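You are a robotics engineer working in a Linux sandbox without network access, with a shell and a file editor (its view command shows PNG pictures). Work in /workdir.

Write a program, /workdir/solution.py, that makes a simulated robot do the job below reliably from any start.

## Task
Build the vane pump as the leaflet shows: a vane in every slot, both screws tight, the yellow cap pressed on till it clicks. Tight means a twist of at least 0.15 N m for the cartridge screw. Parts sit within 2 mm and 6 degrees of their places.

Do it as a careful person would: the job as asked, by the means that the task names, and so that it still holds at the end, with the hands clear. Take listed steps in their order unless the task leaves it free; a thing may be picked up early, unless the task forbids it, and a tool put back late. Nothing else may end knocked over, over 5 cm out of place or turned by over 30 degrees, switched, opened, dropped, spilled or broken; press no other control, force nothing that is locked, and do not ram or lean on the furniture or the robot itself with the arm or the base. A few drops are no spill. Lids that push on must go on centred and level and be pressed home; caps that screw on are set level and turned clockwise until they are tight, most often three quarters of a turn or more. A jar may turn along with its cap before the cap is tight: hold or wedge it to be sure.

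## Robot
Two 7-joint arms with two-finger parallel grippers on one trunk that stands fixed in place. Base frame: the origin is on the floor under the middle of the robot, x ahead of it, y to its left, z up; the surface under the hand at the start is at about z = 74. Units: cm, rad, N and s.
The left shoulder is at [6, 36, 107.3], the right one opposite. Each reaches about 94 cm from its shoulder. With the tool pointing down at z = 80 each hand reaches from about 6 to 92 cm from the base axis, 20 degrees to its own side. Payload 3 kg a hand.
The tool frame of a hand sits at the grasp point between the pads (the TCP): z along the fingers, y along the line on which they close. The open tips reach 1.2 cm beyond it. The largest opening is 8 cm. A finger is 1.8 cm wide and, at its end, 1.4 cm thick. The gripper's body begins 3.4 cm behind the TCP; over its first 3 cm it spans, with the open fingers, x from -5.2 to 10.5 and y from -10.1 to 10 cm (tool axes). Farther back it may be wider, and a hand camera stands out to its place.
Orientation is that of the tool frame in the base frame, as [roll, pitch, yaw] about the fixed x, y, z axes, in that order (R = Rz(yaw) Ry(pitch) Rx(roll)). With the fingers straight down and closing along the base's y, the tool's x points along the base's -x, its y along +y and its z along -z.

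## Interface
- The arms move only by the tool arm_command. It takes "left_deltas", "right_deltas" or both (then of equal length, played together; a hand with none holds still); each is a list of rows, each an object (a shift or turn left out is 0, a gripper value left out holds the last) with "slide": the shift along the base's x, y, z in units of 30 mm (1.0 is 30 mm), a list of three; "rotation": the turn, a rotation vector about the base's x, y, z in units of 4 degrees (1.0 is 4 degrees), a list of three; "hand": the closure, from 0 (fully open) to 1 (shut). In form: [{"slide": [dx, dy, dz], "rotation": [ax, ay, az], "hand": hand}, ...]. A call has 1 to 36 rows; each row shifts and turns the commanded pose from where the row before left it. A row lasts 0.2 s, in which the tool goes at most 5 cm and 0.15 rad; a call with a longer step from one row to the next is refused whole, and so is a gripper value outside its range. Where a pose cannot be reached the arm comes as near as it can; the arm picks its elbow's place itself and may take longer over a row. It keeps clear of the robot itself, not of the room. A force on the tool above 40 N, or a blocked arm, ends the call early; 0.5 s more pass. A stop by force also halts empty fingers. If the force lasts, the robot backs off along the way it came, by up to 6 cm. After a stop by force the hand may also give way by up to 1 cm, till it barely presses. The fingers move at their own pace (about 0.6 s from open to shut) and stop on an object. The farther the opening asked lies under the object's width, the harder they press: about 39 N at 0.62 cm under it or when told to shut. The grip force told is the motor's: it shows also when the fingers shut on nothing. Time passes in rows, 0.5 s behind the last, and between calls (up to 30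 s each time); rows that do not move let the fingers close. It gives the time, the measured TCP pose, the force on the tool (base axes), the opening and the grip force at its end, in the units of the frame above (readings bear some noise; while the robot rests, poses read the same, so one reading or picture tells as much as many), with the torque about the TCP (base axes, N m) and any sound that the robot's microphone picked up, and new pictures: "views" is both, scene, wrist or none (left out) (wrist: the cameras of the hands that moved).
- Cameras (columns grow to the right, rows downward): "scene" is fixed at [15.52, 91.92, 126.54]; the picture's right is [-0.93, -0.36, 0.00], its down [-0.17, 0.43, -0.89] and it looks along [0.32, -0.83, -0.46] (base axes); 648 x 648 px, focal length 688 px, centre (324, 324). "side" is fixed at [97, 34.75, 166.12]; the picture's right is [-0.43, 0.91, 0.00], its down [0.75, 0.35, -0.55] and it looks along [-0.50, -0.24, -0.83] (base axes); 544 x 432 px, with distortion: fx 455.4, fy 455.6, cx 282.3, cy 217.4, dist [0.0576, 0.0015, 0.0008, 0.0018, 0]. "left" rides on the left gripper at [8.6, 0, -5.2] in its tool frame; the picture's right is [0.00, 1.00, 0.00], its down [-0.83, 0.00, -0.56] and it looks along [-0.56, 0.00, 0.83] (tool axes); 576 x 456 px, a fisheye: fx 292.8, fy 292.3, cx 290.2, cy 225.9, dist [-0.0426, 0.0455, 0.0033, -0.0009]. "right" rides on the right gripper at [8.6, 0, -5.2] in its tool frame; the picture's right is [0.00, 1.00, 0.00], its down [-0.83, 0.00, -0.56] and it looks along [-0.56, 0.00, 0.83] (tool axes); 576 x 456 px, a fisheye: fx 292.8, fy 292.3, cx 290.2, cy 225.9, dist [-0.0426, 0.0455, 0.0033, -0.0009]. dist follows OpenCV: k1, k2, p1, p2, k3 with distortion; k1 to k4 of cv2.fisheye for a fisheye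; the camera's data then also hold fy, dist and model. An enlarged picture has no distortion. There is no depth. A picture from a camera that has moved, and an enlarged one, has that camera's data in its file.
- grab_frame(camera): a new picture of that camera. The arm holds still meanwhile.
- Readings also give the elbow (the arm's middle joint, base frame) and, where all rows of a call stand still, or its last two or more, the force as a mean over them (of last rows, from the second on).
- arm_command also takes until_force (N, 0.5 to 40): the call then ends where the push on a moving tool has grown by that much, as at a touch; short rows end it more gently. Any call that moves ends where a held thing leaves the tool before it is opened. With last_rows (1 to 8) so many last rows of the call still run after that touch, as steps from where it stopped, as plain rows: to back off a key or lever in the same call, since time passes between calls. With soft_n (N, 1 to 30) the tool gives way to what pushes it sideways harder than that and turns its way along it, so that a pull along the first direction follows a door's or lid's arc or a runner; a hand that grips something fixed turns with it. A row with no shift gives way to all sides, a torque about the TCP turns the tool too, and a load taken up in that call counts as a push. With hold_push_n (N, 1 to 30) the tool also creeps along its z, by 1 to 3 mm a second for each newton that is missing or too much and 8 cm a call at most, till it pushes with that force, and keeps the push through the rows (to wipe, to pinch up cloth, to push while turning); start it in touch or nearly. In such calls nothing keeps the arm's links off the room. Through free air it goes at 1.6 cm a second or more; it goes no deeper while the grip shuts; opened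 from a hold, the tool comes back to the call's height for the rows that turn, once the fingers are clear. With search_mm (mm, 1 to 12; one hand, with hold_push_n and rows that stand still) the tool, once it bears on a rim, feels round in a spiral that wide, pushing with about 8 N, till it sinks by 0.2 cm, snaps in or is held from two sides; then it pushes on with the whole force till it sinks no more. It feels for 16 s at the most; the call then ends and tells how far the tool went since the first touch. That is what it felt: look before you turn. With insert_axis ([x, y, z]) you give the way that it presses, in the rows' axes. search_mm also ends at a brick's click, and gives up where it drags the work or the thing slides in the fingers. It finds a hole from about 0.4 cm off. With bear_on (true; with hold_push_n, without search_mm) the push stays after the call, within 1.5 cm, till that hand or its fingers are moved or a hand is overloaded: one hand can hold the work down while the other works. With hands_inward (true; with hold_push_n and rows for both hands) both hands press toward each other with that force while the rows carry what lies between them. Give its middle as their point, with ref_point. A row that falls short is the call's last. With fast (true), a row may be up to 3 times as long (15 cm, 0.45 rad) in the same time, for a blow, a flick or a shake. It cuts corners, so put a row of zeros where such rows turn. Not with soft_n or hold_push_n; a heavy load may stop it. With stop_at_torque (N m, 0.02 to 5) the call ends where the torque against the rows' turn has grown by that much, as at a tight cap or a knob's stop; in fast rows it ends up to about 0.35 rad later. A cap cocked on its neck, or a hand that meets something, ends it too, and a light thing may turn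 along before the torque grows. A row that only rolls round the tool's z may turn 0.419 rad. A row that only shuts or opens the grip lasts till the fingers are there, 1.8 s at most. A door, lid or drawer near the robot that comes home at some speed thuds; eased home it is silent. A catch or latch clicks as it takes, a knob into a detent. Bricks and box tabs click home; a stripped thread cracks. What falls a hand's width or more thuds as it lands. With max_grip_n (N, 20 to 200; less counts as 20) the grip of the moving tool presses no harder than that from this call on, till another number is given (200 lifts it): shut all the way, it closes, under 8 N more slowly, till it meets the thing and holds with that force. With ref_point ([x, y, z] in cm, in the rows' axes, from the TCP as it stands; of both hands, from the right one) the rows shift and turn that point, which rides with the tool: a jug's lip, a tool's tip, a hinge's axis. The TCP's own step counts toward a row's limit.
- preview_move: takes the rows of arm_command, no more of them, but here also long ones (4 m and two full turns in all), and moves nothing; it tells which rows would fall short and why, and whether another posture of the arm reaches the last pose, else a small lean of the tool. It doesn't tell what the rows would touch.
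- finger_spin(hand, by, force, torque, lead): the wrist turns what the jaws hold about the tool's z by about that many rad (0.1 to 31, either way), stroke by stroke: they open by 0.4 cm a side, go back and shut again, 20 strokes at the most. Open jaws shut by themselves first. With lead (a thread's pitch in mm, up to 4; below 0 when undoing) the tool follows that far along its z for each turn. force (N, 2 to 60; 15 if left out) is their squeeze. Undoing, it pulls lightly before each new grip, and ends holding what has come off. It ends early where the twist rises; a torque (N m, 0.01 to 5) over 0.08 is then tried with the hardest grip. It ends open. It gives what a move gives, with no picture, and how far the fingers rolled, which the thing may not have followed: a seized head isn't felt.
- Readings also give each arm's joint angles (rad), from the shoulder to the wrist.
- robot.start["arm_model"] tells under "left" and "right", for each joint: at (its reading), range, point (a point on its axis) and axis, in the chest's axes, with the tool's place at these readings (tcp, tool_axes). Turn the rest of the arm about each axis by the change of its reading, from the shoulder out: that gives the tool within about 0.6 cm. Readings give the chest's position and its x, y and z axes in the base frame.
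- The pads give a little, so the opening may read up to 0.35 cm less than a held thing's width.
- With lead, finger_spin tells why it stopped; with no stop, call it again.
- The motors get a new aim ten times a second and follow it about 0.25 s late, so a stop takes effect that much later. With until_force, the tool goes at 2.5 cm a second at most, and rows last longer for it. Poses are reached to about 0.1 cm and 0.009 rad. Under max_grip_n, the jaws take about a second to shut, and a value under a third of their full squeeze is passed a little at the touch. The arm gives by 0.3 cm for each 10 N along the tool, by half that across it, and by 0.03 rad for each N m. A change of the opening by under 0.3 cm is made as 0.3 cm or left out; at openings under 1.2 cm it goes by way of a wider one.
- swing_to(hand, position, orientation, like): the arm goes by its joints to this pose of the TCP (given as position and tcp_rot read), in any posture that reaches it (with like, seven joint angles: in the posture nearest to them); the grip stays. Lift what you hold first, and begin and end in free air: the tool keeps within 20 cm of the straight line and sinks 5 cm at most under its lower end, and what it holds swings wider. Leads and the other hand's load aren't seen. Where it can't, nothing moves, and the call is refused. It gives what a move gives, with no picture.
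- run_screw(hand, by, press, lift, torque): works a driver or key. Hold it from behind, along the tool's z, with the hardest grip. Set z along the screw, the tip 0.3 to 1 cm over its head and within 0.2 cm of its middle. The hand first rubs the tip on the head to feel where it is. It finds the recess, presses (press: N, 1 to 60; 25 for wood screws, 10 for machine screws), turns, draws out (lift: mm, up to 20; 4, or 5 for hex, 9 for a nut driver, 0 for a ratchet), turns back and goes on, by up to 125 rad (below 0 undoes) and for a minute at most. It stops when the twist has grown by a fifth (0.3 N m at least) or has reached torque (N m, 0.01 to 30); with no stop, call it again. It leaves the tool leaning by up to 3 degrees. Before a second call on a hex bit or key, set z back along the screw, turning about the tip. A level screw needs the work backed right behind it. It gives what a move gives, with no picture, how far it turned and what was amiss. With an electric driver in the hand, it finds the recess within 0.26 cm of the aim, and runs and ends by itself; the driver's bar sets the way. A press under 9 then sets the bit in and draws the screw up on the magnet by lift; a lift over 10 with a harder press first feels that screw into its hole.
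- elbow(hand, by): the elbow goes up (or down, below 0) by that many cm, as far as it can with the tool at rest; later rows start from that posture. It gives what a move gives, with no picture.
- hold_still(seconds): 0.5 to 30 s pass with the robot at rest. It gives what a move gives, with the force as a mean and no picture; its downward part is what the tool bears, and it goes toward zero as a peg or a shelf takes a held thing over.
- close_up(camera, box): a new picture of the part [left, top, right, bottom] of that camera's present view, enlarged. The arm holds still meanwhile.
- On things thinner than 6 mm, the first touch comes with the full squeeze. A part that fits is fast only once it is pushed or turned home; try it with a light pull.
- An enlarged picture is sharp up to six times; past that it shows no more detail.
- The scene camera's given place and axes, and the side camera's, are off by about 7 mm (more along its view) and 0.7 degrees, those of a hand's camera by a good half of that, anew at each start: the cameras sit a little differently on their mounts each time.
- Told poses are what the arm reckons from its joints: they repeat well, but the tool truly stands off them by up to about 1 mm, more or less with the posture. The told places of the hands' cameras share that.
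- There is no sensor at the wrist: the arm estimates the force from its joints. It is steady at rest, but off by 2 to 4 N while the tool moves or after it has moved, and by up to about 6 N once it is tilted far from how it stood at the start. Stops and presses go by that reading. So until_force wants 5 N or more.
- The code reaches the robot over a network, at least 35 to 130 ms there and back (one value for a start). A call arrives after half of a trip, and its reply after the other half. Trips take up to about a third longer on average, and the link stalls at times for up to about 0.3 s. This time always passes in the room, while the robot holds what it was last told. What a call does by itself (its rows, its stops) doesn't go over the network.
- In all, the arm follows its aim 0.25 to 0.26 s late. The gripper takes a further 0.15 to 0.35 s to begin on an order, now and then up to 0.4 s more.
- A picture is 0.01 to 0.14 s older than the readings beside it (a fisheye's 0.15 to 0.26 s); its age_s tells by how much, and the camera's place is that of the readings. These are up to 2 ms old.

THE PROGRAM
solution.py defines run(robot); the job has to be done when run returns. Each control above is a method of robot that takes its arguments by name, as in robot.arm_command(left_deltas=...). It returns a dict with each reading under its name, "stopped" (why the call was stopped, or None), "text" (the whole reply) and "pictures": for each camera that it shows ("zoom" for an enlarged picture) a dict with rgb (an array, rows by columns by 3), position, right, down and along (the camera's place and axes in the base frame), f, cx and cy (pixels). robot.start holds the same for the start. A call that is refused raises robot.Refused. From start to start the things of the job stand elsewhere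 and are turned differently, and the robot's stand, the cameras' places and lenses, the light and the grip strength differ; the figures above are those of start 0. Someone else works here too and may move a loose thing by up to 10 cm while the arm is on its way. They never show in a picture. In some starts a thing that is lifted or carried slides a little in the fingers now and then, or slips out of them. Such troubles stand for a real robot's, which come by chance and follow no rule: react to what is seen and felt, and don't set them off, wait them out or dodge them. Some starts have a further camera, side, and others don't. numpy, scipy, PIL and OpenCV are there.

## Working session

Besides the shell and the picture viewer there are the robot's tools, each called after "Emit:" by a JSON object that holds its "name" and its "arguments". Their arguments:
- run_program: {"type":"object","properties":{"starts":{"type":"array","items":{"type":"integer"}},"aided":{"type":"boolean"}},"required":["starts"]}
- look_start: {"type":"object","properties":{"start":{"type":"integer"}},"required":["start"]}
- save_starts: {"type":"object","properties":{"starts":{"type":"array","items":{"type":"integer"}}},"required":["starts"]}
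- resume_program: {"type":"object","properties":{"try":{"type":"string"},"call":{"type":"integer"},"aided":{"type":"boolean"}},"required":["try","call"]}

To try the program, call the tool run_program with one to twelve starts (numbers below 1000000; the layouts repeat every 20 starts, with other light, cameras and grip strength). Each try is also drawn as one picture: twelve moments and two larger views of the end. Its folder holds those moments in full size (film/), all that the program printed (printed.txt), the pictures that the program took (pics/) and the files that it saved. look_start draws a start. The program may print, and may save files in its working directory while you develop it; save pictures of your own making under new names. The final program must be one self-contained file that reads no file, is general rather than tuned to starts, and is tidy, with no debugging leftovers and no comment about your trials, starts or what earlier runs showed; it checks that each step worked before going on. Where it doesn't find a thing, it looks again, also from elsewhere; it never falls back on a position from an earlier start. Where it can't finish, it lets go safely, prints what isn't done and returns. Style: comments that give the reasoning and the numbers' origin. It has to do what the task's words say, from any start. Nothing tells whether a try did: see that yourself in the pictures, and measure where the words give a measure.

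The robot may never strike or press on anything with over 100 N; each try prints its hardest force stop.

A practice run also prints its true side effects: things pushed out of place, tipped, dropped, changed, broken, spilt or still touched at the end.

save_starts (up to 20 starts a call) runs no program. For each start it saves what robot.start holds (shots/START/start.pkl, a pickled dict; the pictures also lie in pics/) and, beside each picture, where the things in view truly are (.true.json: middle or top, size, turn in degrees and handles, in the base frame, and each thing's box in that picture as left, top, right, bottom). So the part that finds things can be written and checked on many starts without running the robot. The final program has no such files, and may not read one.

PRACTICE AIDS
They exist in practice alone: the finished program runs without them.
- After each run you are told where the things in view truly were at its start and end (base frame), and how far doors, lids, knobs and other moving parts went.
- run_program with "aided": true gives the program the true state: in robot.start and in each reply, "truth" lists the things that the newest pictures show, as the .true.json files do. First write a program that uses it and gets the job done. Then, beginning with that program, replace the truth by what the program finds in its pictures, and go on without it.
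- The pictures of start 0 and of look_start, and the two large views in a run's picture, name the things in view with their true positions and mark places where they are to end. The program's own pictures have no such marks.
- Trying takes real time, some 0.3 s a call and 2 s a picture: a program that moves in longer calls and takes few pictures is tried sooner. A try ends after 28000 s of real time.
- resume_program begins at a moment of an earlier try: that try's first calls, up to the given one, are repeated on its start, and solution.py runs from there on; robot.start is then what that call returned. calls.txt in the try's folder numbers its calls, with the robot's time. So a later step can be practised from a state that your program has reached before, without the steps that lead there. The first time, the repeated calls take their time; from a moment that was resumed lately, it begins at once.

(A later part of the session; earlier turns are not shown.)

```bash
cd /workdir; cat src/80_job.py; cat exp/dev.py
```

```text
# ---------------------------------------------------------------- the job

# before, after: how the pump looks before and after the part is put in
# top:   what then shows of the part
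# entry: how high over its seat the part first meets something that fits it closely
# free:  the highest that it may be let go, to drop the rest of the way in its guide
Step = namedtuple("Step", "before after top entry free")
STEPS = {
    "pin": Step(BODY, BODY, PIN_IN_HOLE, 1.1, 0.0),
    "ring": Step(BODY, PUMP_WITH_RING, RING, 2.7, 0.0),
    "rotor": Step(PUMP_WITH_RING, PUMP_WITH_ROTOR, ROTOR, 2.2, 1.6),
    "vane": Step(PUMP_WITH_ROTOR, PUMP_WITH_ROTOR, None, THICK, 1.5),
    "plate": Step(PUMP_WITH_RING, PUMP_WITH_PLATE, PLATE, 0.5, 0.0),
    "bush": Step(PUMP_WITH_PLATE, PUMP_WITH_PLATE, BUSH_TOP, 1.75, 1.0),
    "screw": Step(PUMP_CLOSED, PUMP_CLOSED, SCREW_HEAD, 3.2, 1.2),
    "cap": Step(PUMP_CLOSED, PUMP_CLOSED, CAP, 1.0, 0.0),
}
VANE_RADIUS = 2.1                 # of a vane's middle; at 2.04 it lies against the root of its slot
TRIES = 15                        # for each step


def shows_vane(view, pump, seat):
    """Whether a vane stands in this slot. Its top is the same steel as the ring's and as bright, glare
    or none; an empty slot has under 0.6 of that tone. A slot behind the shaft can't be judged."""
    top = Shape([placed(line((-0.4, 0, THICK), (0.45, 0, THICK), 12), seat)], SHAFT).seen(view, pump)[:, :3]
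    if len(top) < 12:
        return False
    vane, ring = (np.median(view.sample(view.tone, pump.out(points)[None]))
                  for points in (top, arc(3.9, FACE + THICK, 18)[:, :3]))
    poses = [refine(view, VANE_IN_RACK, pump * seat * Pose([out, 0, 0]), [0.15, 0.06, 0, 0, 0, 0.05], (pump * seat).R)
             for out in (0, 0.25)]
    return vane > 0.8 * ring and max(agreement(view, VANE_IN_RACK, pose) for pose in poses) > GOOD


class Job(Handler):

    def __init__(self, robot):
        super().__init__(robot)
        # One screw's pull can ease the other, so each is gone over a second time.
        self.to_tighten = list(SCREW_ANGLES) * 2

    def part(self, name):
        """Of this name, one that has gone astray, else the one nearest to the pump."""
        if not any(part.name == name for part in self.parts):
            self.parts.append(Part(name, standing(at_height(self.pump.p, TABLE))))
        return min((part for part in self.parts if part.name == name),
                   key=lambda part: (part.racked, apart(part.pose.p, self.pump.p)))

    # -------- looking at the pump

    def see_pump(self, arm, shape):
        """Measure the pump from where the hand is. Returns the picture and the pump's pose in it."""
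        top = np.median(shape.edges[0][:, 2]) * UP
        view = arm.look(self.pump.out(top), 4.2 if shape is PUMP_WITH_ROTOR else 5.6)
        pose, merit = locate(view, shape, self.pump, 1.0, 0.1, 0.15)
        if merit < GOOD:
            return view, None
        self.pump = standing(at_height(pose.out(top), TABLE), pose.yaw)
        return view, pose

    def aim_at_pump(self, arm, shape):
        if self.see_pump(arm, shape)[1] is None:
            self.find_body(shape)
            raise Trouble("the pump wasn't where it had been")

    def is_seated(self, arm, name, seat):
        """Whether the part shows in its seat, from one side or, failing that, from another."""
        step = STEPS[name]
        for yaw in (arm.yaw(arm.aim), *(arm.azimuth(self.pump.p) + arm.sign * np.array([-0.8, 0.8, -1.8]))):
            tool = self.first_free(arm, [Pose(at_height(self.pump.p - back * heading(yaw), TABLE + height), tool_axes(yaw))
                                         for height in (13.5, 17) for back in (1.5, 5)])
            if tool is None:
                continue
            self.travel(arm, tool)
            view, pump = self.see_pump(arm, step.after)
            if pump is None or abs(pump.p[2] - TABLE) > 0.3 or pump.lean > 0.05:
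                continue
            if name == "vane":
                if shows_vane(view, pump, seat):
                    return True
            else:
                # A loose screw leans and stands as high as its thread has met the hole's.
                play = 0.2 if name == "screw" else 0
                pose = refine(view, step.top, pump * seat, [play / 2, play / 2, play, 0, 0, 0]) if play else pump * seat
                rise, merit = height_of(view, step.top, pose, np.arange(-0.3, 0.65, 0.05))
                if merit > 0.5 and rise < 0.18:
                    return True
        return False

    # -------- putting parts in

    def insert(self, seat):
        """Lower the load into its seat (given in the pump's frame) and let it go."""
        arm, part, _, width = self.load
        step = STEPS[part.name]
        for _ in range(3):
            tool = self.pump * seat * self.load.held.inverse()
            over = Pose(tool.p, tool_axes(arm.yaw(tool))).raised(TABLE + 10.5 - (self.pump * seat).p[2])
            # Held beyond or beside the pump, a large part doesn't hide it.
            shifts = [(-5, 0, 0), (-5, 0, -4), (0, 7, 0), (0, -7, 0)] if part.size() > 2 else [(-1, 0, 0)]
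            self.travel(arm, self.first_free(arm, [over * Pose(shift) for shift in shifts]) or over)
            self.aim_at_pump(arm, step.before)
            self.check_hold()
            tool, posts = self.pump * seat * self.load.held.inverse(), self.posts()
            lift = next((lift for lift in np.arange(0, step.free + 0.41, 0.1)
                         if room_for(posts, tool.raised(lift), let_go_at(width)) > 0), step.free)
            self.travel(arm, Pose(at_height(tool.p, over.p[2]), tool.R))
            if self.lower(tool, step.entry, lift):
                if part.name == "vane":           # back against the root of the slot
                    arm.move(Pose(arm.aim.p - 0.08 * self.pump.R @ (seat.p * [1, 1, 0]) / VANE_RADIUS, arm.aim.R))
                return self.let_go()
            if arm.read("opening") < 0.1:
                break
            arm.move(arm.aim.raised(4), step=1.0)
        raise Trouble(f"the {part.name} didn't go in")

    def press(self, arm, point, force):
        """Push down on a point with the shut finger tips."""
        tool = Pose(point + TIP * UP, tool_axes(arm.yaw(arm.aim)))
        self.travel(arm, tool.raised(4), opening=0)
        arm.set_jaws(0)
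        arm.move(tool.raised(-1.5), step=0.25, until_force=force)
        arm.move(tool.raised(4), step=1.5)

    def fit(self, name, seat):
        part = self.part(name)
        arm = self.nearer_arm(self.pump.p)
        # After a mishap at the pump it may have dropped into its seat.
        there = not part.known and apart(part.middle(), self.pump.out(seat.p)) < 1.5
        if not (there and self.is_seated(arm, name, seat)) or name == "cap":
            turns = (0, PI) if part.kind.shape.period else ROUND_ABOUT
            goal = self.fetch(part, [self.pump * seat * standing((0, 0, 0), yaw) for yaw in turns], STEPS[name].free)
            arm = self.load.arm
            arm.heard = ""
            self.insert(self.pump.inverse() * goal)
            part.pose = self.pump * seat
            for force in (30, 38) if name == "cap" else ():
                if "snap" not in arm.heard or force == 30:
                    self.press(arm, part.pose.out(CAP_TALL * UP), force)
            if not self.is_seated(arm, name, seat):
                raise Trouble(f"the {name} doesn't show in its seat")
        self.parts.remove(part)
        self.fitted.append((name, seat))

    # -------- the screws

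    def drive(self, degrees):
        """Turn one screw with the key till it is down on the plate and tight."""
        arm, head = self.load.arm, polar(BOLT_CIRCLE, degrees, DECK + HEAD)
        R = tool_axes(arm.azimuth(self.pump.out(head)) + 0.5)
        for _ in range(12):
            self.travel(arm, Pose(self.pump.out(head) - R @ self.load.held.p, R).raised(3))
            self.aim_at_pump(arm, PUMP_CLOSED)
            self.check_hold()
            tip = self.load.held.p
            if np.hypot(*tip[:2]) > 0.4:          # run_screw makes up for a lean of 3 degrees, 0.5 cm at the tip
                raise Trouble("the key has swung in the fingers")
            tool = Pose(self.pump.out(head) - R @ tip, R)
            # The tip lands on the head or in its socket, which is 0.5 cm deep, whatever the screw's height.
            arm.move(tool.raised(1.5), step=1.0)
            if arm.move(tool.raised(-1.1), step=0.25, until_force=TOUCH - 2):
                raise Trouble("the key finds no screw")
            start = Pose(at_height(tool.p, arm.aim.p[2] + 0.85), R)
            arm.move(start)
            arm.settle(start, 0.04, tip)
            reply = arm.call("run_screw", hand=arm.side, by=60, press=10, lift=5, torque=0.4)
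            arm.aim = arm.pose()
            tight, down = "twist" in (reply["stopped"] or ""), arm.aim.p[2] < tool.p[2] - 0.2
            if not arm.move(arm.aim.raised(2), step=1.0) or arm.read("opening") < 0.1:
                raise Trouble("the key didn't come out of the screw")
            if tight and down:
                return
        raise Trouble("the screw doesn't get tight")

    def tighten(self):
        key = self.part("key")
        if self.to_tighten:
            self.fetch(key, [standing(self.pump.out((DECK + HEAD) * UP), yaw) for yaw in ROUND_ABOUT])
        while self.to_tighten:
            self.drive(self.to_tighten[0])
            self.to_tighten.pop(0)
        # The key goes back into its holder, turned as it was.
        home = [self.holder * standing((0, 0, 0), yaw) for yaw in (0, 0.2, -0.2)]
        for _ in range(4):
            if self.load and self.plan_with_load(home):
                self.set_down(self.plan_with_load(home))
            self.free_hands()
            self.find(key)
            if key.racked and apart(key.pose.p, self.holder.p) < 1.2:
                return
            self.fetch(key, home)
        raise Trouble("the key isn't back in its holder")

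    # -------- all of it

    def steps(self):
        """The leaflet's steps, in its order: (what, method, arguments)."""
        seats = [("pin", standing(polar(BOLT_CIRCLE, a, FACE - 1.1))) for a in PIN_ANGLES]
        seats += [(name, standing(FACE * UP)) for name in ("ring", "rotor")]
        seats += [("vane", standing(polar(VANE_RADIUS, a, FACE), np.radians(a))) for a in range(0, 360, 36)]
        seats += [("plate", standing((FACE + THICK) * UP)), ("bush", standing((FACE + 2 * THICK - 1.75) * UP))]
        seats += [("screw", standing(polar(BOLT_CIRCLE, a, FACE - 0.2))) for a in SCREW_ANGLES]
        steps = [("finding the parts", self.prepare, ())] + [(seat[0], self.fit, seat) for seat in seats]
        return steps + [("tightening", self.tighten, ()), ("cap", self.fit, ("cap", standing(7.5 * UP)))]

    def persist(self, method, arguments):
        """Do a step, and after each mishap clear the hands and begin it again. Returns whether it got done."""
        for _ in range(TRIES):
            try:
                self.free_hands()
                method(*arguments)
                return True
            except Trouble as trouble:
                print(f"once more: {trouble}")
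        return False

    def finish(self):
        self.persist(lambda: None, ())
        for arm in self.arms:
            self.park(arm)


# ======== development hooks
import pickle, time, base64, traceback, zlib
np.set_printoptions(precision=2,suppress=True,linewidth=200)
_print=print
def print(*a,**k):
    if not str(a[0]).startswith('once more'): _print(*a,**k)
LOG=[]; NC=[0]; T0=time.time()
def out(*a): print(f'[{NC[0]}]',*a,file=open('out.txt','a'))
class Spy:
    def __init__(s,r): s._r=r; s.start=r.start; s.Refused=r.Refused
    def __getattr__(s,n):
        f=getattr(s._r,n)
        def g(**k):
            NC[0]+=1; r=f(**k)
            if 'truth' in r: TRUTH[:]=r['truth']['things'] if isinstance(r['truth'],dict) else r['truth']
            return r
        return g
TRUTH=[]
def fp(p): return f"{p.p} y{np.degrees(p.yaw):.1f} l{np.degrees(p.lean):.1f}"
def hook(owner,name,after):
    f=owner[name] if isinstance(owner,dict) else getattr(owner,name)
    def g(*a,**k):
        r=f(*a,**k); after(r,*a,**k); return r
    owner.__setitem__(name,g) if isinstance(owner,dict) else setattr(owner,name,g)
def _call(r,a,control,**k):
    if control in('close_up','grab_frame') or control=='hold_still' and k['seconds']==.5: return
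    p=a.pose(); rows=k.get(a.side+'_deltas',[])
    opt={x:y for x,y in k.items() if not x.endswith('_deltas')}
    ex=[x for x in r['text'].split('\n') if not x.startswith(('left','right','chest','time_s','stopped','stops so far'))]
    out(f"   {a.side[0]} {control[:4]} n{len(rows)} {opt or ''} t={r['time_s']} p={p.p} e={p.p-a.aim.p} r={np.round(1000*turn_between(a.aim.R,p.R)).astype(int)} F={a.read('ft_force')} Tz={a.read('ft_torque')[2]} o={a.read('opening')} g={a.read('gripper_force')}"+(f" STOP {r['stopped'][:150]}" if r['stopped'] else '')+(f" >>{ex}" if ex else ''))
def _view(v,a,pic):
    v.n=NC[0]; LOG.append(dict(n=NC[0],tag='',h=a.side,pose=(v.tool.p,v.tool.R),pic={k:x for k,x in pic.items() if k!='rgb'},open=v.opening,mount=a.mount.copy(),fits=[]))
    v.log=LOG[-1]
def sname(sh): return next((k for k,x in globals().items() if x is sh),'?')
def _loc(r,v,sh,g,*a,**k):
    v.log['fits'].append((sname(sh),(g.p,g.R),(r[0].p,r[0].R),r[1])); out(f" locate#{v.n} {sname(sh)} {fp(r[0])} d={r[0].p-g.p} q={r[1]:.2f}")
def _hgt(r,v,sh,g,hs):
    p=g.raised(r[0]); v.log['fits'].append((sname(sh),(g.p,g.R),(p.p,p.R),r[1])); out(f" height#{v.n} {sname(sh)} rise={r[0]:.2f} q={r[1]:.2f}")
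def _guess(r,v,part,q,c): out(f"  guess#{v.n} {part.name} racked={part.racked} mid={part.middle()} lean={np.degrees(part.pose.lean):.0f} q={q:.2f} cover={c:.2f}")
hook(Arm,'call',_call); hook(Arm,'view',_view); hook(globals(),'locate',_loc); hook(globals(),'height_of',_hgt); hook(globals(),'note_guess',_guess)
hook(Job,'strays',lambda r,j,v,p: out(f' strays#{v.n}',[tuple(np.round(x.p[:2],1).tolist()) for x in r]))
hook(Job,'find',lambda r,j,p: out(' found',p.name,p.known,'racked' if p.racked else '',fp(p.pose)))
hook(Job,'is_seated',lambda r,j,a,n,s: out(' seated',n,r))
hook(Job,'measure_hold',lambda r,j: j.load.part.name=='key' and out(' key hold',r,j.load.held.p,round(float(np.arcsin(j.load.held.R[0,2])),3)))
def before(owner,name,f):
    g=getattr(owner,name)
    def h(*a,**k): f(*a,**k); return g(*a,**k)
    setattr(owner,name,h)
def tl(t): return np.arcsin(t.R[2,0])
before(Job,'take',lambda j,p: out(' take',p.part.name,p.part.known,p.arm.side,f"cost {p.cost:.1f} yaw {p.arm.yaw(p.grip.tool):.2f} tilt {tl(p.grip.tool):.2f} w {p.grip.width:.2f}"))
before(Job,'set_down',lambda j,g: out(' set_down',fp(g),f"tilt {tl(g*j.load.held.inverse()):.2f}"))
hook(globals(),'fit_mount',lambda r,vs,*a: out(' mount',np.round(vs[0].mount[:3],2),np.round(1000*vs[0].mount[3:]),fp(r[0]),round(r[1],3)))
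hook(globals(),'sort_out',lambda r,*a: out(' stock',' '.join(f"{s.kind}({s.pose.p[0]:.1f},{s.pose.p[1]:.1f}){s.score:.2f}" for s in r)))
hook(globals(),'find_leaflet',lambda r,*a: out(' leaflet',r and fp(r)))
_ti=Trouble.__init__
def _t(s,*a): _ti(s,*a); out('TROUBLE',*a)
Trouble.__init__=_t
def pk(x):
    if isinstance(x,Pose): return ('Pose',x.p,x.R)
    if isinstance(x,Part): return ('Part',{k:pk(v) for k,v in x.__dict__.items() if k!='kind'})
    if isinstance(x,(list,tuple)): return ('L' if isinstance(x,list) else 'T',[pk(v) for v in x])
    return ('V',x)
def up(x):
    if x[0]=='Pose': return Pose(x[1],x[2])
    if x[0]=='Part':
        p=Part.__new__(Part); p.__dict__.update({k:up(v) for k,v in x[1].items()}); p.kind=KINDS[p.name]; return p
    if x[0]=='Spot': return Spot(*[up(v) for v in x[1]])
    if x[0] in'LT': return (list if x[0]=='L' else tuple)(up(v) for v in x[1])
    return x[1]
STATES={}
def snap(job,i):
    d={k:pk(v) for k,v in job.__dict__.items() if k not in('readings','arms','views','load')}
    STATES[i]=pickle.dumps(dict(call=NC[0],i=i,job=d,readings={k:v for k,v in job.readings.items() if k not in('pictures','truth')},arms=[(a.mount.copy(),a.aim.p,a.aim.R,a.lens and {**a.lens,'rgb':a.lens['rgb'].shape}) for a in job.arms]))
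def restore(robot,blob):
    S=pickle.loads(zlib.decompress(base64.b64decode(blob))); robot.start={**S['readings'],**{k:v for k,v in robot.start.items() if k.startswith(('left_','right_'))}}
    job=Job(robot); job.__dict__.update({k:up(v) for k,v in S['job'].items()}); NC[0]=S['call']
    for a,(m,p,R,l) in zip(job.arms,S['arms']): a.mount[:]=m; a.aim=Pose(p,R); a.lens=l and {**l,'rgb':np.zeros(l['rgb'],np.uint8)}
    return job,S['i']
def run(robot):
    robot=Spy(robot)
    job,first=restore(robot,RESUME) if RESUME else (Job(robot),0)
    try:
        if EXPERIMENT: return EXPERIMENT(job)
        for i,st in list(enumerate(job.steps()))[first:LAST]:
            snap(job,i); out(f'=== step {i}',st[0],f"sim {job.readings['time_s']} real {time.time()-T0:.0f}")
            if not job.persist(*st[1:]): out('GAVE UP'); print('GAVE UP',i,st[0]); break
        else: snap(job,i+1)
        out('=== END',f"sim {job.readings['time_s']} real {time.time()-T0:.0f}")
        if LAST is None and hasattr(job,'finish'): job.finish()
    except Exception:
        out('CRASH',traceback.format_exc()[-900:]); print('FAILED',traceback.format_exc()[-200:])
    finally:
        pickle.dump(LOG,open('log.pkl','wb')); pickle.dump({k:zlib.compress(v) for k,v in STATES.items()},open('states.pkl','wb'))
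RESUME=None; EXPERIMENT=None; LAST=None
```

Emit:
{"name": "run_program", "arguments": {"starts": [38,26,28,32,21,27], "aided": true}}

```text
start 38: the program ran to its end; ended at 2036 s after 1647 calls; force stops 0; side effects: none; picture: runs/035_start38/film.png
truly, at the start (base frame, cm): vane pump body middle [60.2, -2.9, 77.9], turned 15.0 degrees; locating pin middle [47.0, -28.4, 76.5], turned -90.0 degrees; locating pin middle [47.0, -32.8, 76.5], turned -90.0 degrees; cam ring middle [65.1, -18.3, 75.1], turned 63.0 degrees; slotted rotor middle [46.9, 34.8, 75.1], turned 164.0 degrees; vane middle [48.0, 7.6, 75.6], turned -90.0 degrees; vane middle [48.0, 11.8, 75.6], turned -90.0 degrees; vane middle [48.0, 16.0, 75.6], turned -90.0 degrees; vane middle [48.0, 20.2, 75.6], turned -90.0 degrees; vane middle [48.0, 24.4, 75.6], turned -90.0 degrees; vane middle [57.0, 7.6, 75.6], turned -90.0 degrees; vane middle [57.0, 11.8, 75.6], turned -90.0 degrees; vane middle [57.0, 16.0, 75.6], turned -90.0 degrees; vane middle [57.0, 20.2, 75.6], turned -90.0 degrees; vane middle [57.0, 24.4, 75.6], turned -90.0 degrees; pressure plate middle [57.6, -31.4, 75.1], turned -88.0 degrees
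truly, at the end (base frame, cm): vane pump body middle [60.2, -2.9, 77.9], turned 15.0 degrees; locating pin middle [47.0, -28.4, 76.5], turned -90.0 degrees; locating pin middle [47.0, -32.8, 76.5], turned -90.0 degrees; cam ring middle [65.1, -18.3, 75.1], turned 63.0 degrees; slotted rotor middle [46.9, 34.8, 75.1], turned 164.0 degrees; vane middle [48.0, 7.6, 75.6], turned -90.0 degrees; vane middle [48.0, 11.8, 75.6], turned -90.0 degrees; vane middle [48.0, 16.0, 75.6], turned -90.0 degrees; vane middle [48.0, 20.2, 75.6], turned -90.0 degrees; vane middle [48.0, 24.4, 75.6], turned -90.0 degrees; vane middle [57.0, 7.6, 75.6], turned -90.0 degrees; vane middle [57.0, 11.8, 75.6], turned -90.0 degrees; vane middle [57.0, 16.0, 75.6], turned -90.0 degrees; vane middle [57.0, 20.2, 75.6], turned -90.0 degrees; vane middle [57.0, 24.4, 75.6], turned -90.0 degrees; pressure plate middle [57.6, -31.4, 75.1], turned -88.0 degrees
GAVE UP

start 26: the program ran to its end; ended at 722 s after 401 calls; force stops 0; side effects: none; picture: runs/035_start26/film.png
truly, at the start (base frame, cm): vane pump body middle [41.4, 9.1, 77.9], turned 140.0 degrees; locating pin middle [32.0, -13.4, 76.5], turned -90.0 degrees; locating pin middle [32.0, -17.8, 76.5], turned -90.0 degrees; cam ring middle [65.2, -33.1, 75.1], turned 110.0 degrees; slotted rotor middle [39.7, 46.3, 75.1], turned -122.0 degrees; vane middle [33.0, 22.6, 75.6], turned -90.0 degrees; vane middle [33.0, 26.8, 75.6], turned -90.0 degrees; vane middle [33.0, 31.0, 75.6], turned -90.0 degrees; vane middle [33.0, 35.2, 75.6], turned -90.0 degrees; vane middle [33.0, 39.4, 75.6], turned -90.0 degrees; vane middle [42.0, 22.6, 75.6], turned -90.0 degrees; vane middle [42.0, 26.8, 75.6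], turned -90.0 degrees; vane middle [42.0, 31.0, 75.6], turned -90.0 degrees; vane middle [42.0, 35.2, 75.6], turned -90.0 degrees; vane middle [42.0, 39.4, 75.6], turned -90.0 degrees; pressure plate middle [45.5, -10.9, 75.1], turned -38.0 degrees
truly, at the end (base frame, cm): vane pump body middle [41.4, 9.1, 77.9], turned 140.0 degrees; locating pin middle [32.0, -13.4, 76.5], turned -90.0 degrees; locating pin middle [32.0, -17.8, 76.5], turned -90.0 degrees; cam ring middle [65.2, -33.1, 75.1], turned 110.0 degrees; slotted rotor middle [39.7, 46.3, 75.1], turned -122.0 degrees; vane middle [33.0, 22.6, 75.6], turned -90.0 degrees; vane middle [33.0, 26.8, 75.6], turned -90.0 degrees; vane middle [33.0, 31.0, 75.6], turned -90.0 degrees; vane middle [33.0, 35.2, 75.6], turned -90.0 degrees; vane middle [33.0, 39.4, 75.6], turned -90.0 degrees; vane middle [42.0, 22.6, 75.6], turned -90.0 degrees; vane middle [42.0, 26.8, 75.6], turned -90.0 degrees; vane middle [42.0, 31.0, 75.6], turned -90.0 degrees; vane middle [42.0, 35.2, 75.6], turned -90.0 degrees; vane middle [42.0, 39.4, 75.6], turned -90.0 degrees; pressure plate middle [45.5, -10.9, 75.1], turned -38.0 degrees

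start 28: the program ran to its end; ended at 1844 s after 1362 calls; force stops 0; side effects: none; picture: runs/035_start28/film.png
truly, at the start (base frame, cm): vane pump body middle [62.7, 24.9, 77.9], turned 151.0 degrees; locating pin middle [42.0, -23.4, 76.5], turned -90.0 degrees; locating pin middle [42.0, -27.8, 76.5], turned -90.0 degrees; cam ring middle [63.2, 6.4, 75.1], turned -116.0 degrees; slotted rotor middle [43.2, -5.3, 75.1], turned 112.0 degrees; vane middle [43.0, 12.6, 75.6], turned -90.0 degrees; vane middle [43.0, 16.8, 75.6], turned -90.0 degrees; vane middle [43.0, 21.0, 75.6], turned -90.0 degrees; vane middle [43.0, 25.2, 75.6], turned -90.0 degrees; vane middle [43.0, 29.4, 75.6], turned -90.0 degrees; vane middle [52.0, 12.6, 75.6], turned -90.0 degrees; vane middle [52.0, 16.8, 75.6], turned -90.0 degrees; vane middle [52.0, 21.0, 75.6], turned -90.0 degrees; vane middle [52.0, 25.2, 75.6], turned -90.0 degrees; vane middle [52.0, 29.4, 75.6], turned -90.0 degrees; pressure plate middle [58.0, -17.9, 75.1], turned -9.0 degrees
truly, at the end (base frame, cm): vane pump body middle [62.7, 24.9, 77.9], turned 151.0 degrees; locating pin middle [42.0, -23.4, 76.5], turned -90.0 degrees; locating pin middle [42.0, -27.8, 76.5], turned -90.0 degrees; cam ring middle [54.8, 1.7, 75.1], turned -114.0 degrees; slotted rotor middle [43.2, -5.3, 75.1], turned 112.0 degrees; vane middle [43.0, 12.6, 75.6], turned -90.0 degrees; vane middle [43.0, 16.8, 75.6], turned -90.0 degrees; vane middle [43.0, 21.0, 75.6], turned -90.0 degrees; vane middle [43.0, 25.2, 75.6], turned -90.0 degrees; vane middle [43.0, 29.4, 75.6], turned -90.0 degrees; vane middle [52.0, 12.6, 75.6], turned -90.0 degrees; vane middle [52.0, 16.8, 75.6], turned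 -90.0 degrees; vane middle [52.0, 21.0, 75.6], turned -90.0 degrees; vane middle [52.0, 25.2, 75.6], turned -90.0 degrees; vane middle [52.0, 29.4, 75.6], turned -90.0 degrees; pressure plate middle [58.0, -17.9, 75.1], turned -9.0 degrees

start 32: the program ran to its end; ended at 698 s after 435 calls; force stops 0; side effects: none; picture: runs/035_start32/film.png
truly, at the start (base frame, cm): vane pump body middle [59.6, 4.4, 77.9], turned -151.0 degrees; locating pin middle [57.0, -18.4, 76.5], turned -90.0 degrees; locating pin middle [57.0, -22.8, 76.5], turned -90.0 degrees; cam ring middle [67.0, -12.9, 75.1], turned -6.0 degrees; slotted rotor middle [78.1, 1.5, 75.1], turned 73.0 degrees; vane middle [58.0, 17.6, 75.6], turned -90.0 degrees; vane middle [58.0, 21.8, 75.6], turned -90.0 degrees; vane middle [58.0, 26.0, 75.6], turned -90.0 degrees; vane middle [58.0, 30.2, 75.6], turned -90.0 degrees; vane middle [58.0, 34.4, 75.6], turned -90.0 degrees; vane middle [67.0, 17.6, 75.6], turned -90.0 degrees; vane middle [67.0, 21.8, 75.6], turned -90.0 degrees; vane middle [67.0, 26.0, 75.6], turned -90.0 degrees; vane middle [67.0, 30.2, 75.6], turned -90.0 degrees; vane middle [67.0, 34.4, 75.6], turned -90.0 degrees; pressure plate middle [80.5, -18.5, 75.1], turned -44.0 degrees
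truly, at the end (base frame, cm): vane pump body middle [59.6, 4.4, 77.9], turned -151.0 degrees; locating pin middle [57.0, -18.4, 76.5], turned -90.0 degrees; locating pin middle [57.0, -22.8, 76.5], turned -90.0 degrees; cam ring middle [67.0, -12.9, 75.1], turned -6.0 degrees; slotted rotor middle [78.1, 1.5, 75.1], turned 73.0 degrees; vane middle [58.0, 17.6, 75.6], turned -90.0 degrees; vane middle [58.0, 21.8, 75.6], turned -90.0 degrees; vane middle [58.0, 26.0, 75.6], turned -90.0 degrees; vane middle [58.0, 30.2, 75.6], turned -90.0 degrees; vane middle [58.0, 34.4, 75.6], turned -90.0 degrees; vane middle [67.0, 17.6, 75.6], turned -90.0 degrees; vane middle [67.0, 21.8, 75.6], turned -90.0 degrees; vane middle [67.0, 26.0, 75.6], turned -90.0 degrees; vane middle [67.0, 30.2, 75.6], turned -90.0 degrees; vane middle [67.0, 34.4, 75.6], turned -90.0 degrees; pressure plate middle [80.5, -18.5, 75.1], turned -44.0 degrees

start 21: the program ran to its end; ended at 791 s after 490 calls; force stops 0; side effects: none; picture: runs/035_start21/film.png
truly, at the start (base frame, cm): vane pump body middle [60.5, 20.1, 77.9], turned -178.0 degrees; locating pin middle [42.0, -3.4, 76.5], turned -90.0 degrees; locating pin middle [42.0, -7.8, 76.5], turned -90.0 degrees; cam ring middle [59.8, -4.3, 75.1], turned -120.0 degrees; slotted rotor middle [44.1, 13.7, 75.1], turned 96.0 degrees; vane middle [43.0, 32.6, 75.6], turned -90.0 degrees; vane middle [43.0, 36.8, 75.6], turned -90.0 degrees; vane middle [43.0, 41.0, 75.6], turned -90.0 degrees; vane middle [43.0, 45.2, 75.6], turned -90.0 degrees; vane middle [43.0, 49.4, 75.6], turned -90.0 degrees; vane middle [52.0, 32.6, 75.6], turned -90.0 degrees; vane middle [52.0, 36.8, 75.6], turned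 -90.0 degrees; vane middle [52.0, 41.0, 75.6], turned -90.0 degrees; vane middle [52.0, 45.2, 75.6], turned -90.0 degrees; vane middle [52.0, 49.4, 75.6], turned -90.0 degrees; pressure plate middle [76.0, -14.2, 75.1], turned 36.0 degrees
truly, at the end (base frame, cm): vane pump body middle [60.5, 20.1, 77.9], turned -178.0 degrees; locating pin middle [42.0, -3.4, 76.5], turned -90.0 degrees; locating pin middle [42.0, -7.8, 76.5], turned -90.0 degrees; cam ring middle [59.8, -4.3, 75.1], turned -120.0 degrees; slotted rotor middle [44.1, 13.7, 75.1], turned 96.0 degrees; vane middle [43.0, 32.6, 75.6], turned -90.0 degrees; vane middle [43.0, 36.8, 75.6], turned -90.0 degrees; vane middle [43.0, 41.0, 75.6], turned -90.0 degrees; vane middle [43.0, 45.2, 75.6], turned -90.0 degrees; vane middle [43.0, 49.4, 75.6], turned -90.0 degrees; vane middle [52.0, 32.6, 75.6], turned -90.0 degrees; vane middle [52.0, 36.8, 75.6], turned -90.0 degrees; vane middle [52.0, 41.0, 75.6], turned -90.0 degrees; vane middle [52.0, 45.2, 75.6], turned -90.0 degrees; vane middle [52.0, 49.4, 75.6], turned -90.0 degrees; pressure plate middle [76.0, -14.2, 75.1], turned 36.0 degrees

start 27: the program ran to its end; ended at 1004 s after 714 calls; force stops 0; side effects: none; picture: runs/035_start27/film.png
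truly, at the start (base frame, cm): vane pump body middle [45.0, 10.0, 77.9], turned -90.0 degrees; locating pin middle [32.0, -8.4, 76.5], turned -90.0 degrees; locating pin middle [32.0, -12.8, 76.5], turned -90.0 degrees; cam ring middle [44.5, -6.1, 75.1], turned -39.0 degrees; slotted rotor middle [55.7, 29.9, 75.1], turned 112.0 degrees; vane middle [33.0, 27.6, 75.6], turned -90.0 degrees; vane middle [33.0, 31.8, 75.6], turned -90.0 degrees; vane middle [33.0, 36.0, 75.6], turned -90.0 degrees; vane middle [33.0, 40.2, 75.6], turned -90.0 degrees; vane middle [33.0, 44.4, 75.6], turned -90.0 degrees; vane middle [42.0, 27.6, 75.6], turned -90.0 degrees; vane middle [42.0, 31.8, 75.6], turned -90.0 degrees; vane middle [42.0, 36.0, 75.6], turned -90.0 degrees; vane middle [42.0, 40.2, 75.6], turned -90.0 degrees; vane middle [42.0, 44.4, 75.6], turned -90.0 degrees; pressure plate middle [57.8, 11.6, 75.1], turned 42.0 degrees
truly, at the end (base frame, cm): vane pump body middle [45.0, 10.0, 77.9], turned -90.0 degrees; locating pin middle [32.0, -8.4, 76.5], turned -90.0 degrees; locating pin middle [32.0, -12.8, 76.5], turned -90.0 degrees; cam ring middle [44.5, -6.1, 75.1], turned -39.0 degrees; slotted rotor middle [55.7, 29.9, 75.1], turned 112.0 degrees; vane middle [33.0, 27.6, 75.6], turned -90.0 degrees; vane middle [33.0, 31.8, 75.6], turned -90.0 degrees; vane middle [33.0, 36.0, 75.6], turned -90.0 degrees; vane middle [33.0, 40.2, 75.6], turned -90.0 degrees; vane middle [33.0, 44.4, 75.6], turned -90.0 degrees; vane middle [42.0, 27.6, 75.6], turned -90.0 degrees; vane middle [42.0, 31.8, 75.6], turned -90.0 degrees; vane middle [42.0, 36.0, 75.6], turned -90.0 degrees; vane middle [42.0, 40.2, 75.6], turned -90.0 degrees; vane middle [42.0,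 44.4, 75.6], turned -90.0 degrees; pressure plate middle [57.8, 11.6, 75.1], turned 42.0 degrees
```

```bash
cd /workdir; for s in 38 28 27; do echo "--- $s"; grep -E "===|TROUBLE|GAVE|DROP|found| take|set_down" runs/035_start$s/out.txt | cut -c1-120 | head -75; done
```

```text
--- 38
[92] === cycle 0 154.9
[98]  found key exactly racked [ 58.03 -43.96  74.6 ] y89.9 l0.0
[98]  take key exactly right cost 0.4 yaw -1.57 tilt 0.00 w 1.57
[111] DROP key [ 51.89 -45.85  93.04]
[124]  found key exactly  [ 49.62 -47.23  74.8 ] y156.5 l90.0
[124]  take key exactly right cost 1.4 yaw 1.16 tilt 0.00 w 0.60
[134]  set_down [ 42.63 -19.3   74.8 ] y111.5 l90.0 tilt 0.00
[146]  found key exactly  [ 42.64 -19.25  74.8 ] y111.0 l90.0
[146]  take key exactly right cost 0.8 yaw 0.37 tilt 0.75 w 0.60
[154]  set_down [ 58.03 -43.96  74.6 ] y135.0 l0.0 tilt -0.82
[169]  found key exactly racked [ 58.13 -43.93  74.6 ] y134.9 l0.4
[169]  take key exactly right cost 0.2 yaw -0.79 tilt 0.00 w 1.57
[178]  set_down [ 58.03 -43.96  74.6 ] y101.4 l0.0 tilt 0.00
[195]  found key exactly racked [ 57.98 -44.01  74.6 ] y101.2 l0.3
[195] === cycle 1 301.4
[195]  take key exactly right cost 0.4 yaw -1.37 tilt 0.00 w 1.57
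[206] DROP key [ 58.34 -47.21  92.98]
[303] TROUBLE the key is nowhere to be seen
[399] TROUBLE the key is nowhere to be seen
[495] TROUBLE the key is nowhere to be seen
[591] TROUBLE the key is nowhere to be seen
[687] TROUBLE the key is nowhere to be seen
[783] TROUBLE the key is nowhere to be seen
[879] TROUBLE the key is nowhere to be seen
[975] TROUBLE the key is nowhere to be seen
[1071] TROUBLE the key is nowhere to be seen
[1167] TROUBLE the key is nowhere to be seen
[1263] TROUBLE the key is nowhere to be seen
[1359] TROUBLE the key is nowhere to be seen
[1455] TROUBLE the key is nowhere to be seen
[1551] TROUBLE the key is nowhere to be seen
[1647] TROUBLE the key is nowhere to be seen
[1647] GAVE UP
[1647] === END 2035.8
--- 28
[92] === cycle 0 152.5
[98]  found key exactly racked [ 53.02 -38.99  74.6 ] y90.0 l0.0
[98]  take key exactly right cost 0.5 yaw -1.57 tilt 0.00 w 1.57
[107]  set_down [ 42.05 -32.13  74.6 ] y180.0 l0.0 tilt 0.00
[120]  found key exactly racked [ 42.   -32.13  74.6 ] y-179.9 l0.2
[120]  take key exactly left cost 2.4 yaw 0.00 tilt 0.00 w 1.57
[133] DROP key [56.03 26.24 93.06]
[152]  found key roughly  [56.64 23.83 76.3 ] y164.7 l100.2
[152]  take key roughly left cost 5.3 yaw -0.56 tilt 0.00 w 2.24
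[162]  set_down [54.71 32.44 76.68] y164.7 l100.2 tilt 0.00
[174]  found key exactly  [55.05 32.26 74.8 ] y165.2 l90.0
[174]  take key exactly left cost 1.1 yaw 1.31 tilt 0.75 w 0.60
[184]  set_down [ 42.05 -32.13  74.6 ] y45.0 l0.0 tilt -0.82
[201]  found key exactly racked [ 42.09 -32.16  74.6 ] y45.1 l0.1
[201]  take key exactly right cost 0.2 yaw 0.79 tilt 0.00 w 1.57
[211]  set_down [ 53.03 -39.    74.6 ] y78.5 l0.0 tilt 0.01
[228]  found key exactly racked [ 52.97 -39.    74.6 ] y78.6 l0.3
[228] === cycle 1 364.6
[228]  take key exactly right cost 0.4 yaw 1.37 tilt 0.00 w 1.57
[239]  set_down [ 42.05 -32.13  74.6 ] y-45.0 l0.0 tilt -0.00
[253]  found key exactly racked [ 42.   -32.07  74.6 ] y-45.0 l0.4
[253]  take key exactly left cost 2.2 yaw -0.79 tilt 0.00 w 1.57
[266] DROP key [62.96 28.64 92.86]
[279]  found key exactly  [70.74  5.71 74.8 ] y-154.8 l90.0
[279]  take key exactly left cost 4.1 yaw 0.44 tilt 0.00 w 1.94
[289]  set_down [48.86 37.16 74.8 ] y115.2 l90.0 tilt -0.00
[301]  found key exactly  [48.78 37.25 74.8 ] y114.6 l90.0
[301]  take key exactly left cost 0.9 yaw 0.43 tilt 0.75 w 0.60
[312]  set_down [ 42.05 -32.13  74.6 ] y45.0 l0.0 tilt -0.82
[329]  found key exactly racked [ 41.78 -33.07  74.6 ] y44.5 l0.2
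[329]  take key exactly right cost 0.2 yaw 0.78 tilt 0.00 w 1.57
[339]  set_down [ 53.03 -39.    74.6 ] y78.5 l0.0 tilt 0.00
[352]  found key exactly racked [ 53.02 -38.99  74.6 ] y78.5 l0.2
[352] === cycle 2 559.9
[352]  take key exactly right cost 0.4 yaw 1.37 tilt 0.00 w 1.57
[362]  set_down [ 42.05 -32.13  74.6 ] y0.0 l0.0 tilt 0.00
[375]  found key exactly racked [ 42.72 -32.35  74.6 ] y0.1 l0.2
[375]  take key exactly left cost 2.5 yaw 0.00 tilt 0.00 w 1.57
[387] TROUBLE the jaws didn't close on the key as they should
[396]  found key exactly racked [ 43.02 -32.29  74.6 ] y0.1 l0.2
[396]  take key exactly left cost 5.5 yaw 0.00 tilt 0.00 w 1.57
[407] TROUBLE the jaws didn't close on the key as they should
[416]  found key exactly racked [ 43.   -32.21  74.6 ] y0.1 l0.2
[416]  take key exactly left cost 8.5 yaw 0.00 tilt 0.00 w 1.57
[427] TROUBLE the jaws didn't close on the key as they should
[436]  found key exactly racked [ 42.99 -32.26  74.6 ] y0.1 l0.2
[436]  take key exactly left cost 11.5 yaw 0.00 tilt 0.00 w 1.57
[447] TROUBLE the jaws didn't close on the key as they should
[456]  found key exactly racked [ 42.99 -32.24  74.6 ] y0.1 l0.2
[456]  take key exactly left cost 14.5 yaw 0.00 tilt 0.00 w 1.57
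[467] TROUBLE the jaws didn't close on the key as they should
[476]  found key exactly racked [ 42.99 -32.27  74.6 ] y0.2 l0.2
[476]  take key exactly left cost 17.5 yaw 0.00 tilt 0.00 w 1.57
[487] TROUBLE the jaws didn't close on the key as they should
[586] TROUBLE the key is nowhere to be seen
[683] TROUBLE the key is nowhere to be seen
[780] TROUBLE the key is nowhere to be seen
[877] TROUBLE the key is nowhere to be seen
[974] TROUBLE the key is nowhere to be seen
[1071] TROUBLE the key is nowhere to be seen
[1168] TROUBLE the key is nowhere to be seen
[1265] TROUBLE the key is nowhere to be seen
[1362] TROUBLE the key is nowhere to be seen
[1362] === END 1844.4
--- 27
[92] === cycle 0 154.5
[98]  found key exactly racked [ 42.98 -23.97  74.6 ] y90.2 l0.0
[98]  take key exactly right cost 0.4 yaw 1.57 tilt 0.00 w 1.57
[109] DROP key [ 50.98 -22.03  93.02]
[122]  found key exactly  [ 50.25 -20.67  74.8 ] y68.7 l90.0
[122]  take key exactly right cost 0.2 yaw -0.37 tilt 0.00 w 0.60
[130]  set_down [ 60.62 -21.24  74.8 ] y-156.3 l90.0 tilt -0.00
[142]  found key exactly  [ 60.72 -21.22  74.8 ] y-155.7 l90.0
[142]  take key exactly right cost 1.2 yaw 1.99 tilt 0.75 w 0.60
[149]  set_down [ 42.98 -23.97  74.6 ] y180.0 l0.0 tilt -0.81
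[208] TROUBLE the key doesn't go into the hole
[210]  set_down [ 57.  -22.   74.8] y180.0 l90.0 tilt 0.76
[223]  found key exactly  [ 57.11 -21.91  74.8 ] y-179.4 l90.0
[223]  take key exactly right cost 1.1 yaw 1.58 tilt 0.75 w 0.60
[231]  set_down [ 42.98 -23.97  74.6 ] y180.0 l0.0 tilt -0.83
[246]  found key exactly racked [ 43.08 -23.99  74.6 ] y180.0 l0.3
[246]  take key exactly right cost 0.1 yaw -0.00 tilt 0.00 w 1.57
[255]  set_down [ 42.98 -23.97  74.6 ] y101.6 l0.0 tilt 0.00
[272]  found key exactly racked [ 42.92 -23.97  74.6 ] y101.8 l0.2
[272] === cycle 1 403.9
[272]  take key exactly right cost 0.4 yaw 1.78 tilt 0.00 w 1.57
[285] DROP key [45.83  7.38 92.98]
[303]  found key roughly  [47.92 12.66 79.06] y35.5 l115.9
[303]  take key roughly right cost 3.9 yaw 0.70 tilt 0.00 w 3.05
[316]  set_down [51.77 -6.82 79.72] y35.5 l115.9 tilt 0.00
[328]  found key exactly  [51.26 -5.91 74.8 ] y39.7 l90.0
[328]  take key exactly right cost 1.2 yaw -0.88 tilt 0.75 w 0.60
[338]  set_down [ 42.98 -23.97  74.6 ] y180.0 l0.0 tilt -0.82
[349]  found key exactly racked [ 43.   -23.95  74.6 ] y-180.0 l0.1
[349]  take key exactly right cost 0.1 yaw 0.00 tilt 0.00 w 1.57
[360]  set_down [ 42.98 -23.97  74.6 ] y101.6 l0.0 tilt -0.00
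[373]  found key exactly racked [ 42.96 -24.01  74.6 ] y101.6 l0.2
[373] === cycle 2 567.9
[373]  take key exactly right cost 0.4 yaw 1.77 tilt 0.00 w 1.57
[385] DROP key [ 47.22 -20.36  93.03]
[437]  found key roughly  [ 47.47 -19.06  74.02] y173.1 l8.2
[437]  take key roughly right cost 0.1 yaw -0.12 tilt 0.00 w 1.57
[444]  set_down [ 42.98 -23.97  74.6 ] y180.0 l0.0 tilt 0.02
[508] TROUBLE the key doesn't go into the hole
[509]  set_down [ 42.98 -23.97  74.6 ] y180.0 l0.0 tilt 0.02
[564] TROUBLE the key doesn't go into the hole
[565]  set_down [ 42.98 -23.97  74.6 ] y180.0 l0.0 tilt 0.02
[648]  found key exactly  [ 41.65 -30.72  74.8 ] y133.3 l90.0
[648]  take key exactly right cost 2.5 yaw -0.82 tilt 0.00 w 1.94
[655]  set_down [ 56.73 -22.    74.8 ] y178.3 l90.0 tilt 0.00
[667]  found key exactly  [ 56.79 -22.04  74.8 ] y178.7 l90.0
[667]  take key exactly right cost 1.1 yaw 1.55 tilt 0.75 w 0.60
[674]  set_down [ 42.98 -23.97  74.6 ] y180.0 l0.0 tilt -0.82
[688]  found key exactly racked [ 43.03 -24.03  74.6 ] y-179.8 l0.3
[688]  take key exactly right cost 0.1 yaw 0.00 tilt 0.00 w 1.57
[697]  set_down [ 42.98 -23.97  74.6 ] y101.6 l0.0 tilt 0.01
[714]  found key exactly racked [ 42.96 -24.03  74.6 ] y101.4 l0.3
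[714] === END 1004.3
```

```bash
cd /workdir; awk -F'[][]' '$2>=206 && $2<=245' runs/035_start38/out.txt | grep -v "arm_" | cut -c1-170 | head -30; echo; awk -F'[][]' '$2>=360 && $2<=392' runs/035_start28/out.txt | cut -c1-200 | head -60
```

```text
[206] DROP key [ 58.34 -47.21  92.98]
[210]  locate#210 KEY [ 51.99 -45.2   74.8 ] y83.5 l90.0 d=[-6.41 11.04  0.  ] q=0.16
[210]   guess#210 key racked=False mid=[ 60.93 -46.22  74.8 ] lean=90 q=0.16 cover=0.03
[210]  locate#210 KEY [ 57.97 -46.03  84.  ] y-141.7 l180.0 d=[-0.43  1.22  0.  ] q=0.30
[210]   guess#210 key racked=False mid=[ 57.97 -46.03  75.  ] lean=180 q=0.30 cover=0.07
[210]  locate#210 KEY [ 51.36 -45.39  78.4 ] y82.5 l90.0 d=[-7.04 10.85  0.  ] q=0.11
[210]   guess#210 key racked=False mid=[ 60.28 -46.56  78.4 ] lean=90 q=0.11 cover=0.02
[210]  locate#210 KEY [ 57.44 -46.49  87.6 ] y-84.6 l180.0 d=[-0.95  0.75  0.  ] q=0.43
[210]   guess#210 key racked=False mid=[ 57.44 -46.49  78.6 ] lean=180 q=0.43 cover=0.04
[210]  strays#210 []
[213]  strays#213 []
[243]  strays#219 []
[243]  strays#222 []
[243]  strays#225 []
[243]  strays#228 []
[243]  strays#234 []
[243]  strays#237 []
[243]  strays#240 []
[243]  strays#243 []

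[361]  height#361 KEY_IN_HOLE rise=0.00 q=0.73
[362]    r arm_ n4 {'until_force': 25} t=572.4 p=[ 53.01 -39.04  87.91] e=[-0.04 -0.02  0.01] r=[-1  4  2] F=[-0.1, 0.0, -0.2] Tz=-0.09 o=1.58 g=24.0
[362]  set_down [ 42.05 -32.13  74.6 ] y0.0 l0.0 tilt 0.00
[363]    r arm_ n12  t=575.3 p=[ 41.94 -32.19  87.66] e=[-0.07 -0.02 -0.  ] r=[-2  2  8] F=[0.3, 0.0, -0.1] Tz=-0.08 o=1.58 g=23.7
[363]   before [-0.04  0.02  9.31] tip [ 41.97 -32.18  78.35]
[365]  key hold True [-0.11  0.01  9.24] 0.013
[366]    r arm_ n4 {'until_force': 8} t=577.9 p=[ 42.06 -32.17  85.97] e=[-0.   -0.01 -0.02] r=[2 3 4] F=[0.5, 0.7, -2.0] Tz=0.01 o=1.58 g=24.2
[367]    r arm_ n10 {'until_force': 8} t=580.6 p=[ 42.09 -32.15  83.91] e=[0.03 0.01 0.22] r=[2 3 4] F=[1.3, 0.4, -0.4] Tz=-0.09 o=1.58 g=23.7 STOP stopped in row 10 (right hand): the force on the too
[368]    r arm_ n1  t=581.8 p=[ 42.09 -32.14  83.91] e=[0.   0.01 0.  ] r=[-2  0 -1] F=[1.2, 0.4, -0.4] Tz=-0.09 o=2.18 g=0.0
[369]    r arm_ n5  t=583.3 p=[ 42.13 -32.18  89.94] e=[-0.01 -0.02  0.03] r=[ 0  0 -1] F=[0.7, 1.6, -0.2] Tz=-0.11 o=2.18 g=0.0
[370]    r arm_ n5  t=585.6 p=[ 47.7  -31.57  93.17] e=[-0.02 -0.05  0.01] r=[-1 -3 -2] F=[0.0, 0.3, 0.1] Tz=0.03 o=2.18 g=0.0
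[372]  locate#372 KEY [ 49.18 -31.54  74.8 ] y-89.9 l90.0 d=[16.1   0.62  0.  ] q=0.43
[372]   guess#372 key racked=False mid=[ 40.18 -31.56  74.8 ] lean=90 q=0.43 cover=0.41
[372]  locate#372 KEY [ 41.62 -31.63  84.  ] y-166.2 l180.0 d=[-0.46  0.5   0.  ] q=0.35
[372]   guess#372 key racked=False mid=[ 41.62 -31.63  75.  ] lean=180 q=0.35 cover=0.52
[372]  locate#372 KEY [ 42.98 -23.47  77.15] y0.0 l90.0 d=[9.9  8.69 0.  ] q=0.36
[372]   guess#372 key racked=False mid=[ 42.98 -32.47  77.15] lean=90 q=0.36 cover=0.63
[372]  locate#372 KEY [ 42.04 -32.68  86.35] y179.4 l180.0 d=[-0.04 -0.55  0.  ] q=0.31
[372]   guess#372 key racked=False mid=[ 42.04 -32.68  77.35] lean=180 q=0.31 cover=0.67
[372]  locate#372 KEY_IN_HOLE [ 42.72 -32.35  74.6 ] y0.1 l0.2 d=[ 0.66 -0.22  0.  ] q=0.75
[372]   guess#372 key racked=True mid=[ 42.74 -32.37  83.6 ] lean=0 q=0.75 cover=0.91
[373]    r arm_ n5  t=592.7 p=[ 39.25 -32.75  92.39] e=[-0.11 -0.05 -0.01] r=[-5  0 -2] F=[0.3, 2.3, -1.0] Tz=0.01 o=2.18 g=0.1
[375]  locate#375 KEY_IN_HOLE [ 42.84 -32.34  74.6 ] y-0.3 l0.2 d=[0.13 0.01 0.  ] q=0.72
[375]   guess#375 key racked=True mid=[ 42.74 -32.37  83.6 ] lean=0 q=0.72 cover=-0.13
[375]  found key exactly racked [ 42.72 -32.35  74.6 ] y0.1 l0.2
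[375]  take key exactly left cost 2.5 yaw 0.00 tilt 0.00 w 1.57
[376]    r arm_ n5  t=595.4 p=[ 39.22 -32.77 110.92] e=[-0.14 -0.07 -0.08] r=[-5  0 -2] F=[0.7, 0.4, -0.6] Tz=0.04 o=2.18 g=0.0
[377]    r arm_ n8  t=598.3 p=[ 31.97 -62.01 110.97] e=[-0.03 -0.01 -0.03] r=[1 2 0] F=[-0.1, -0.5, -0.5] Tz=-0.11 o=2.18 g=0.0
[378]    l arm_ n36  t=606.6 p=[ 42.75 -32.38  90.2 ] e=[ 0.01 -0.01 -0.2 ] r=[13 -2 -4] F=[1.0, -1.5, -0.6] Tz=-0.12 o=2.77 g=0.1
[380]  locate#380 KEY_IN_HOLE [ 42.32 -32.42  74.6 ] y0.1 l0.2 d=[-0.4  -0.07  0.  ] q=0.62
[381]    l arm_ n1  t=608.7 p=[ 42.34 -32.46  87.27] e=[ 0.   -0.03 -0.13] r=[13 -2 -3] F=[0.1, -1.9, -0.7] Tz=0.01 o=2.77 g=0.1
[382]    l arm_ n7 {'until_force': 8} t=610.7 p=[ 42.39 -32.43  83.7 ] e=[ 0.05  0.   -0.2 ] r=[13 -2 -3] F=[-0.1, -1.0, 0.6] Tz=-0.05 o=2.77 g=0.1
[383]    l arm_ n1  t=611.4 p=[ 42.32 -32.46  83.89] e=[-0.02 -0.03 -0.01] r=[-1  0 -5] F=[-0.5, -2.0, -1.4] Tz=-0.12 o=2.77 g=0.1
[384]    l arm_ n1  t=612.6 p=[ 42.34 -32.42  83.89] e=[ 0.    0.01 -0.01] r=[ 2  2 -3] F=[-0.6, -0.9, -1.6] Tz=-0.12 o=1.58 g=24.0
[386]  height#386 KEY_IN_HOLE rise=0.00 q=0.28
[387]    l arm_ n1  t=614.7 p=[ 42.35 -32.48  83.89] e=[ 0.01 -0.05 -0.01] r=[ 0 -2 -5] F=[-0.3, -2.2, -1.4] Tz=-0.14 o=2.77 g=0.1
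[387] TROUBLE the jaws didn't close on the key as they should
[388]    l arm_ n4  t=616.0 p=[ 42.3  -32.47  89.94] e=[-0.04 -0.04  0.04] r=[ 0 -2 -5] F=[1.2, -1.3, -3.2] Tz=-0.07 o=2.77 g=0.1
[389]    l arm_ n5  t=617.7 p=[ 42.28 -32.38 108.39] e=[-0.06  0.05 -2.61] r=[-4 -4 -5] F=[0.0, -2.5, 0.0] Tz=-0.14 o=2.77 g=0.1
[390]    l arm_ n34  t=625.1 p=[ 32.01  62.03 111.03] e=[0.01 0.03 0.03] r=[-1  2  6] F=[2.1, -0.9, -1.7] Tz=-0.13 o=2.77 g=0.1
[391]    r arm_ n12  t=628.8 p=[ 47.89 -31.94  93.18] e=[-0.1  -0.06  0.09] r=[ 0 -1  4] F=[1.1, 0.7, -1.1] Tz=0.03 o=2.18 g=0.0
```

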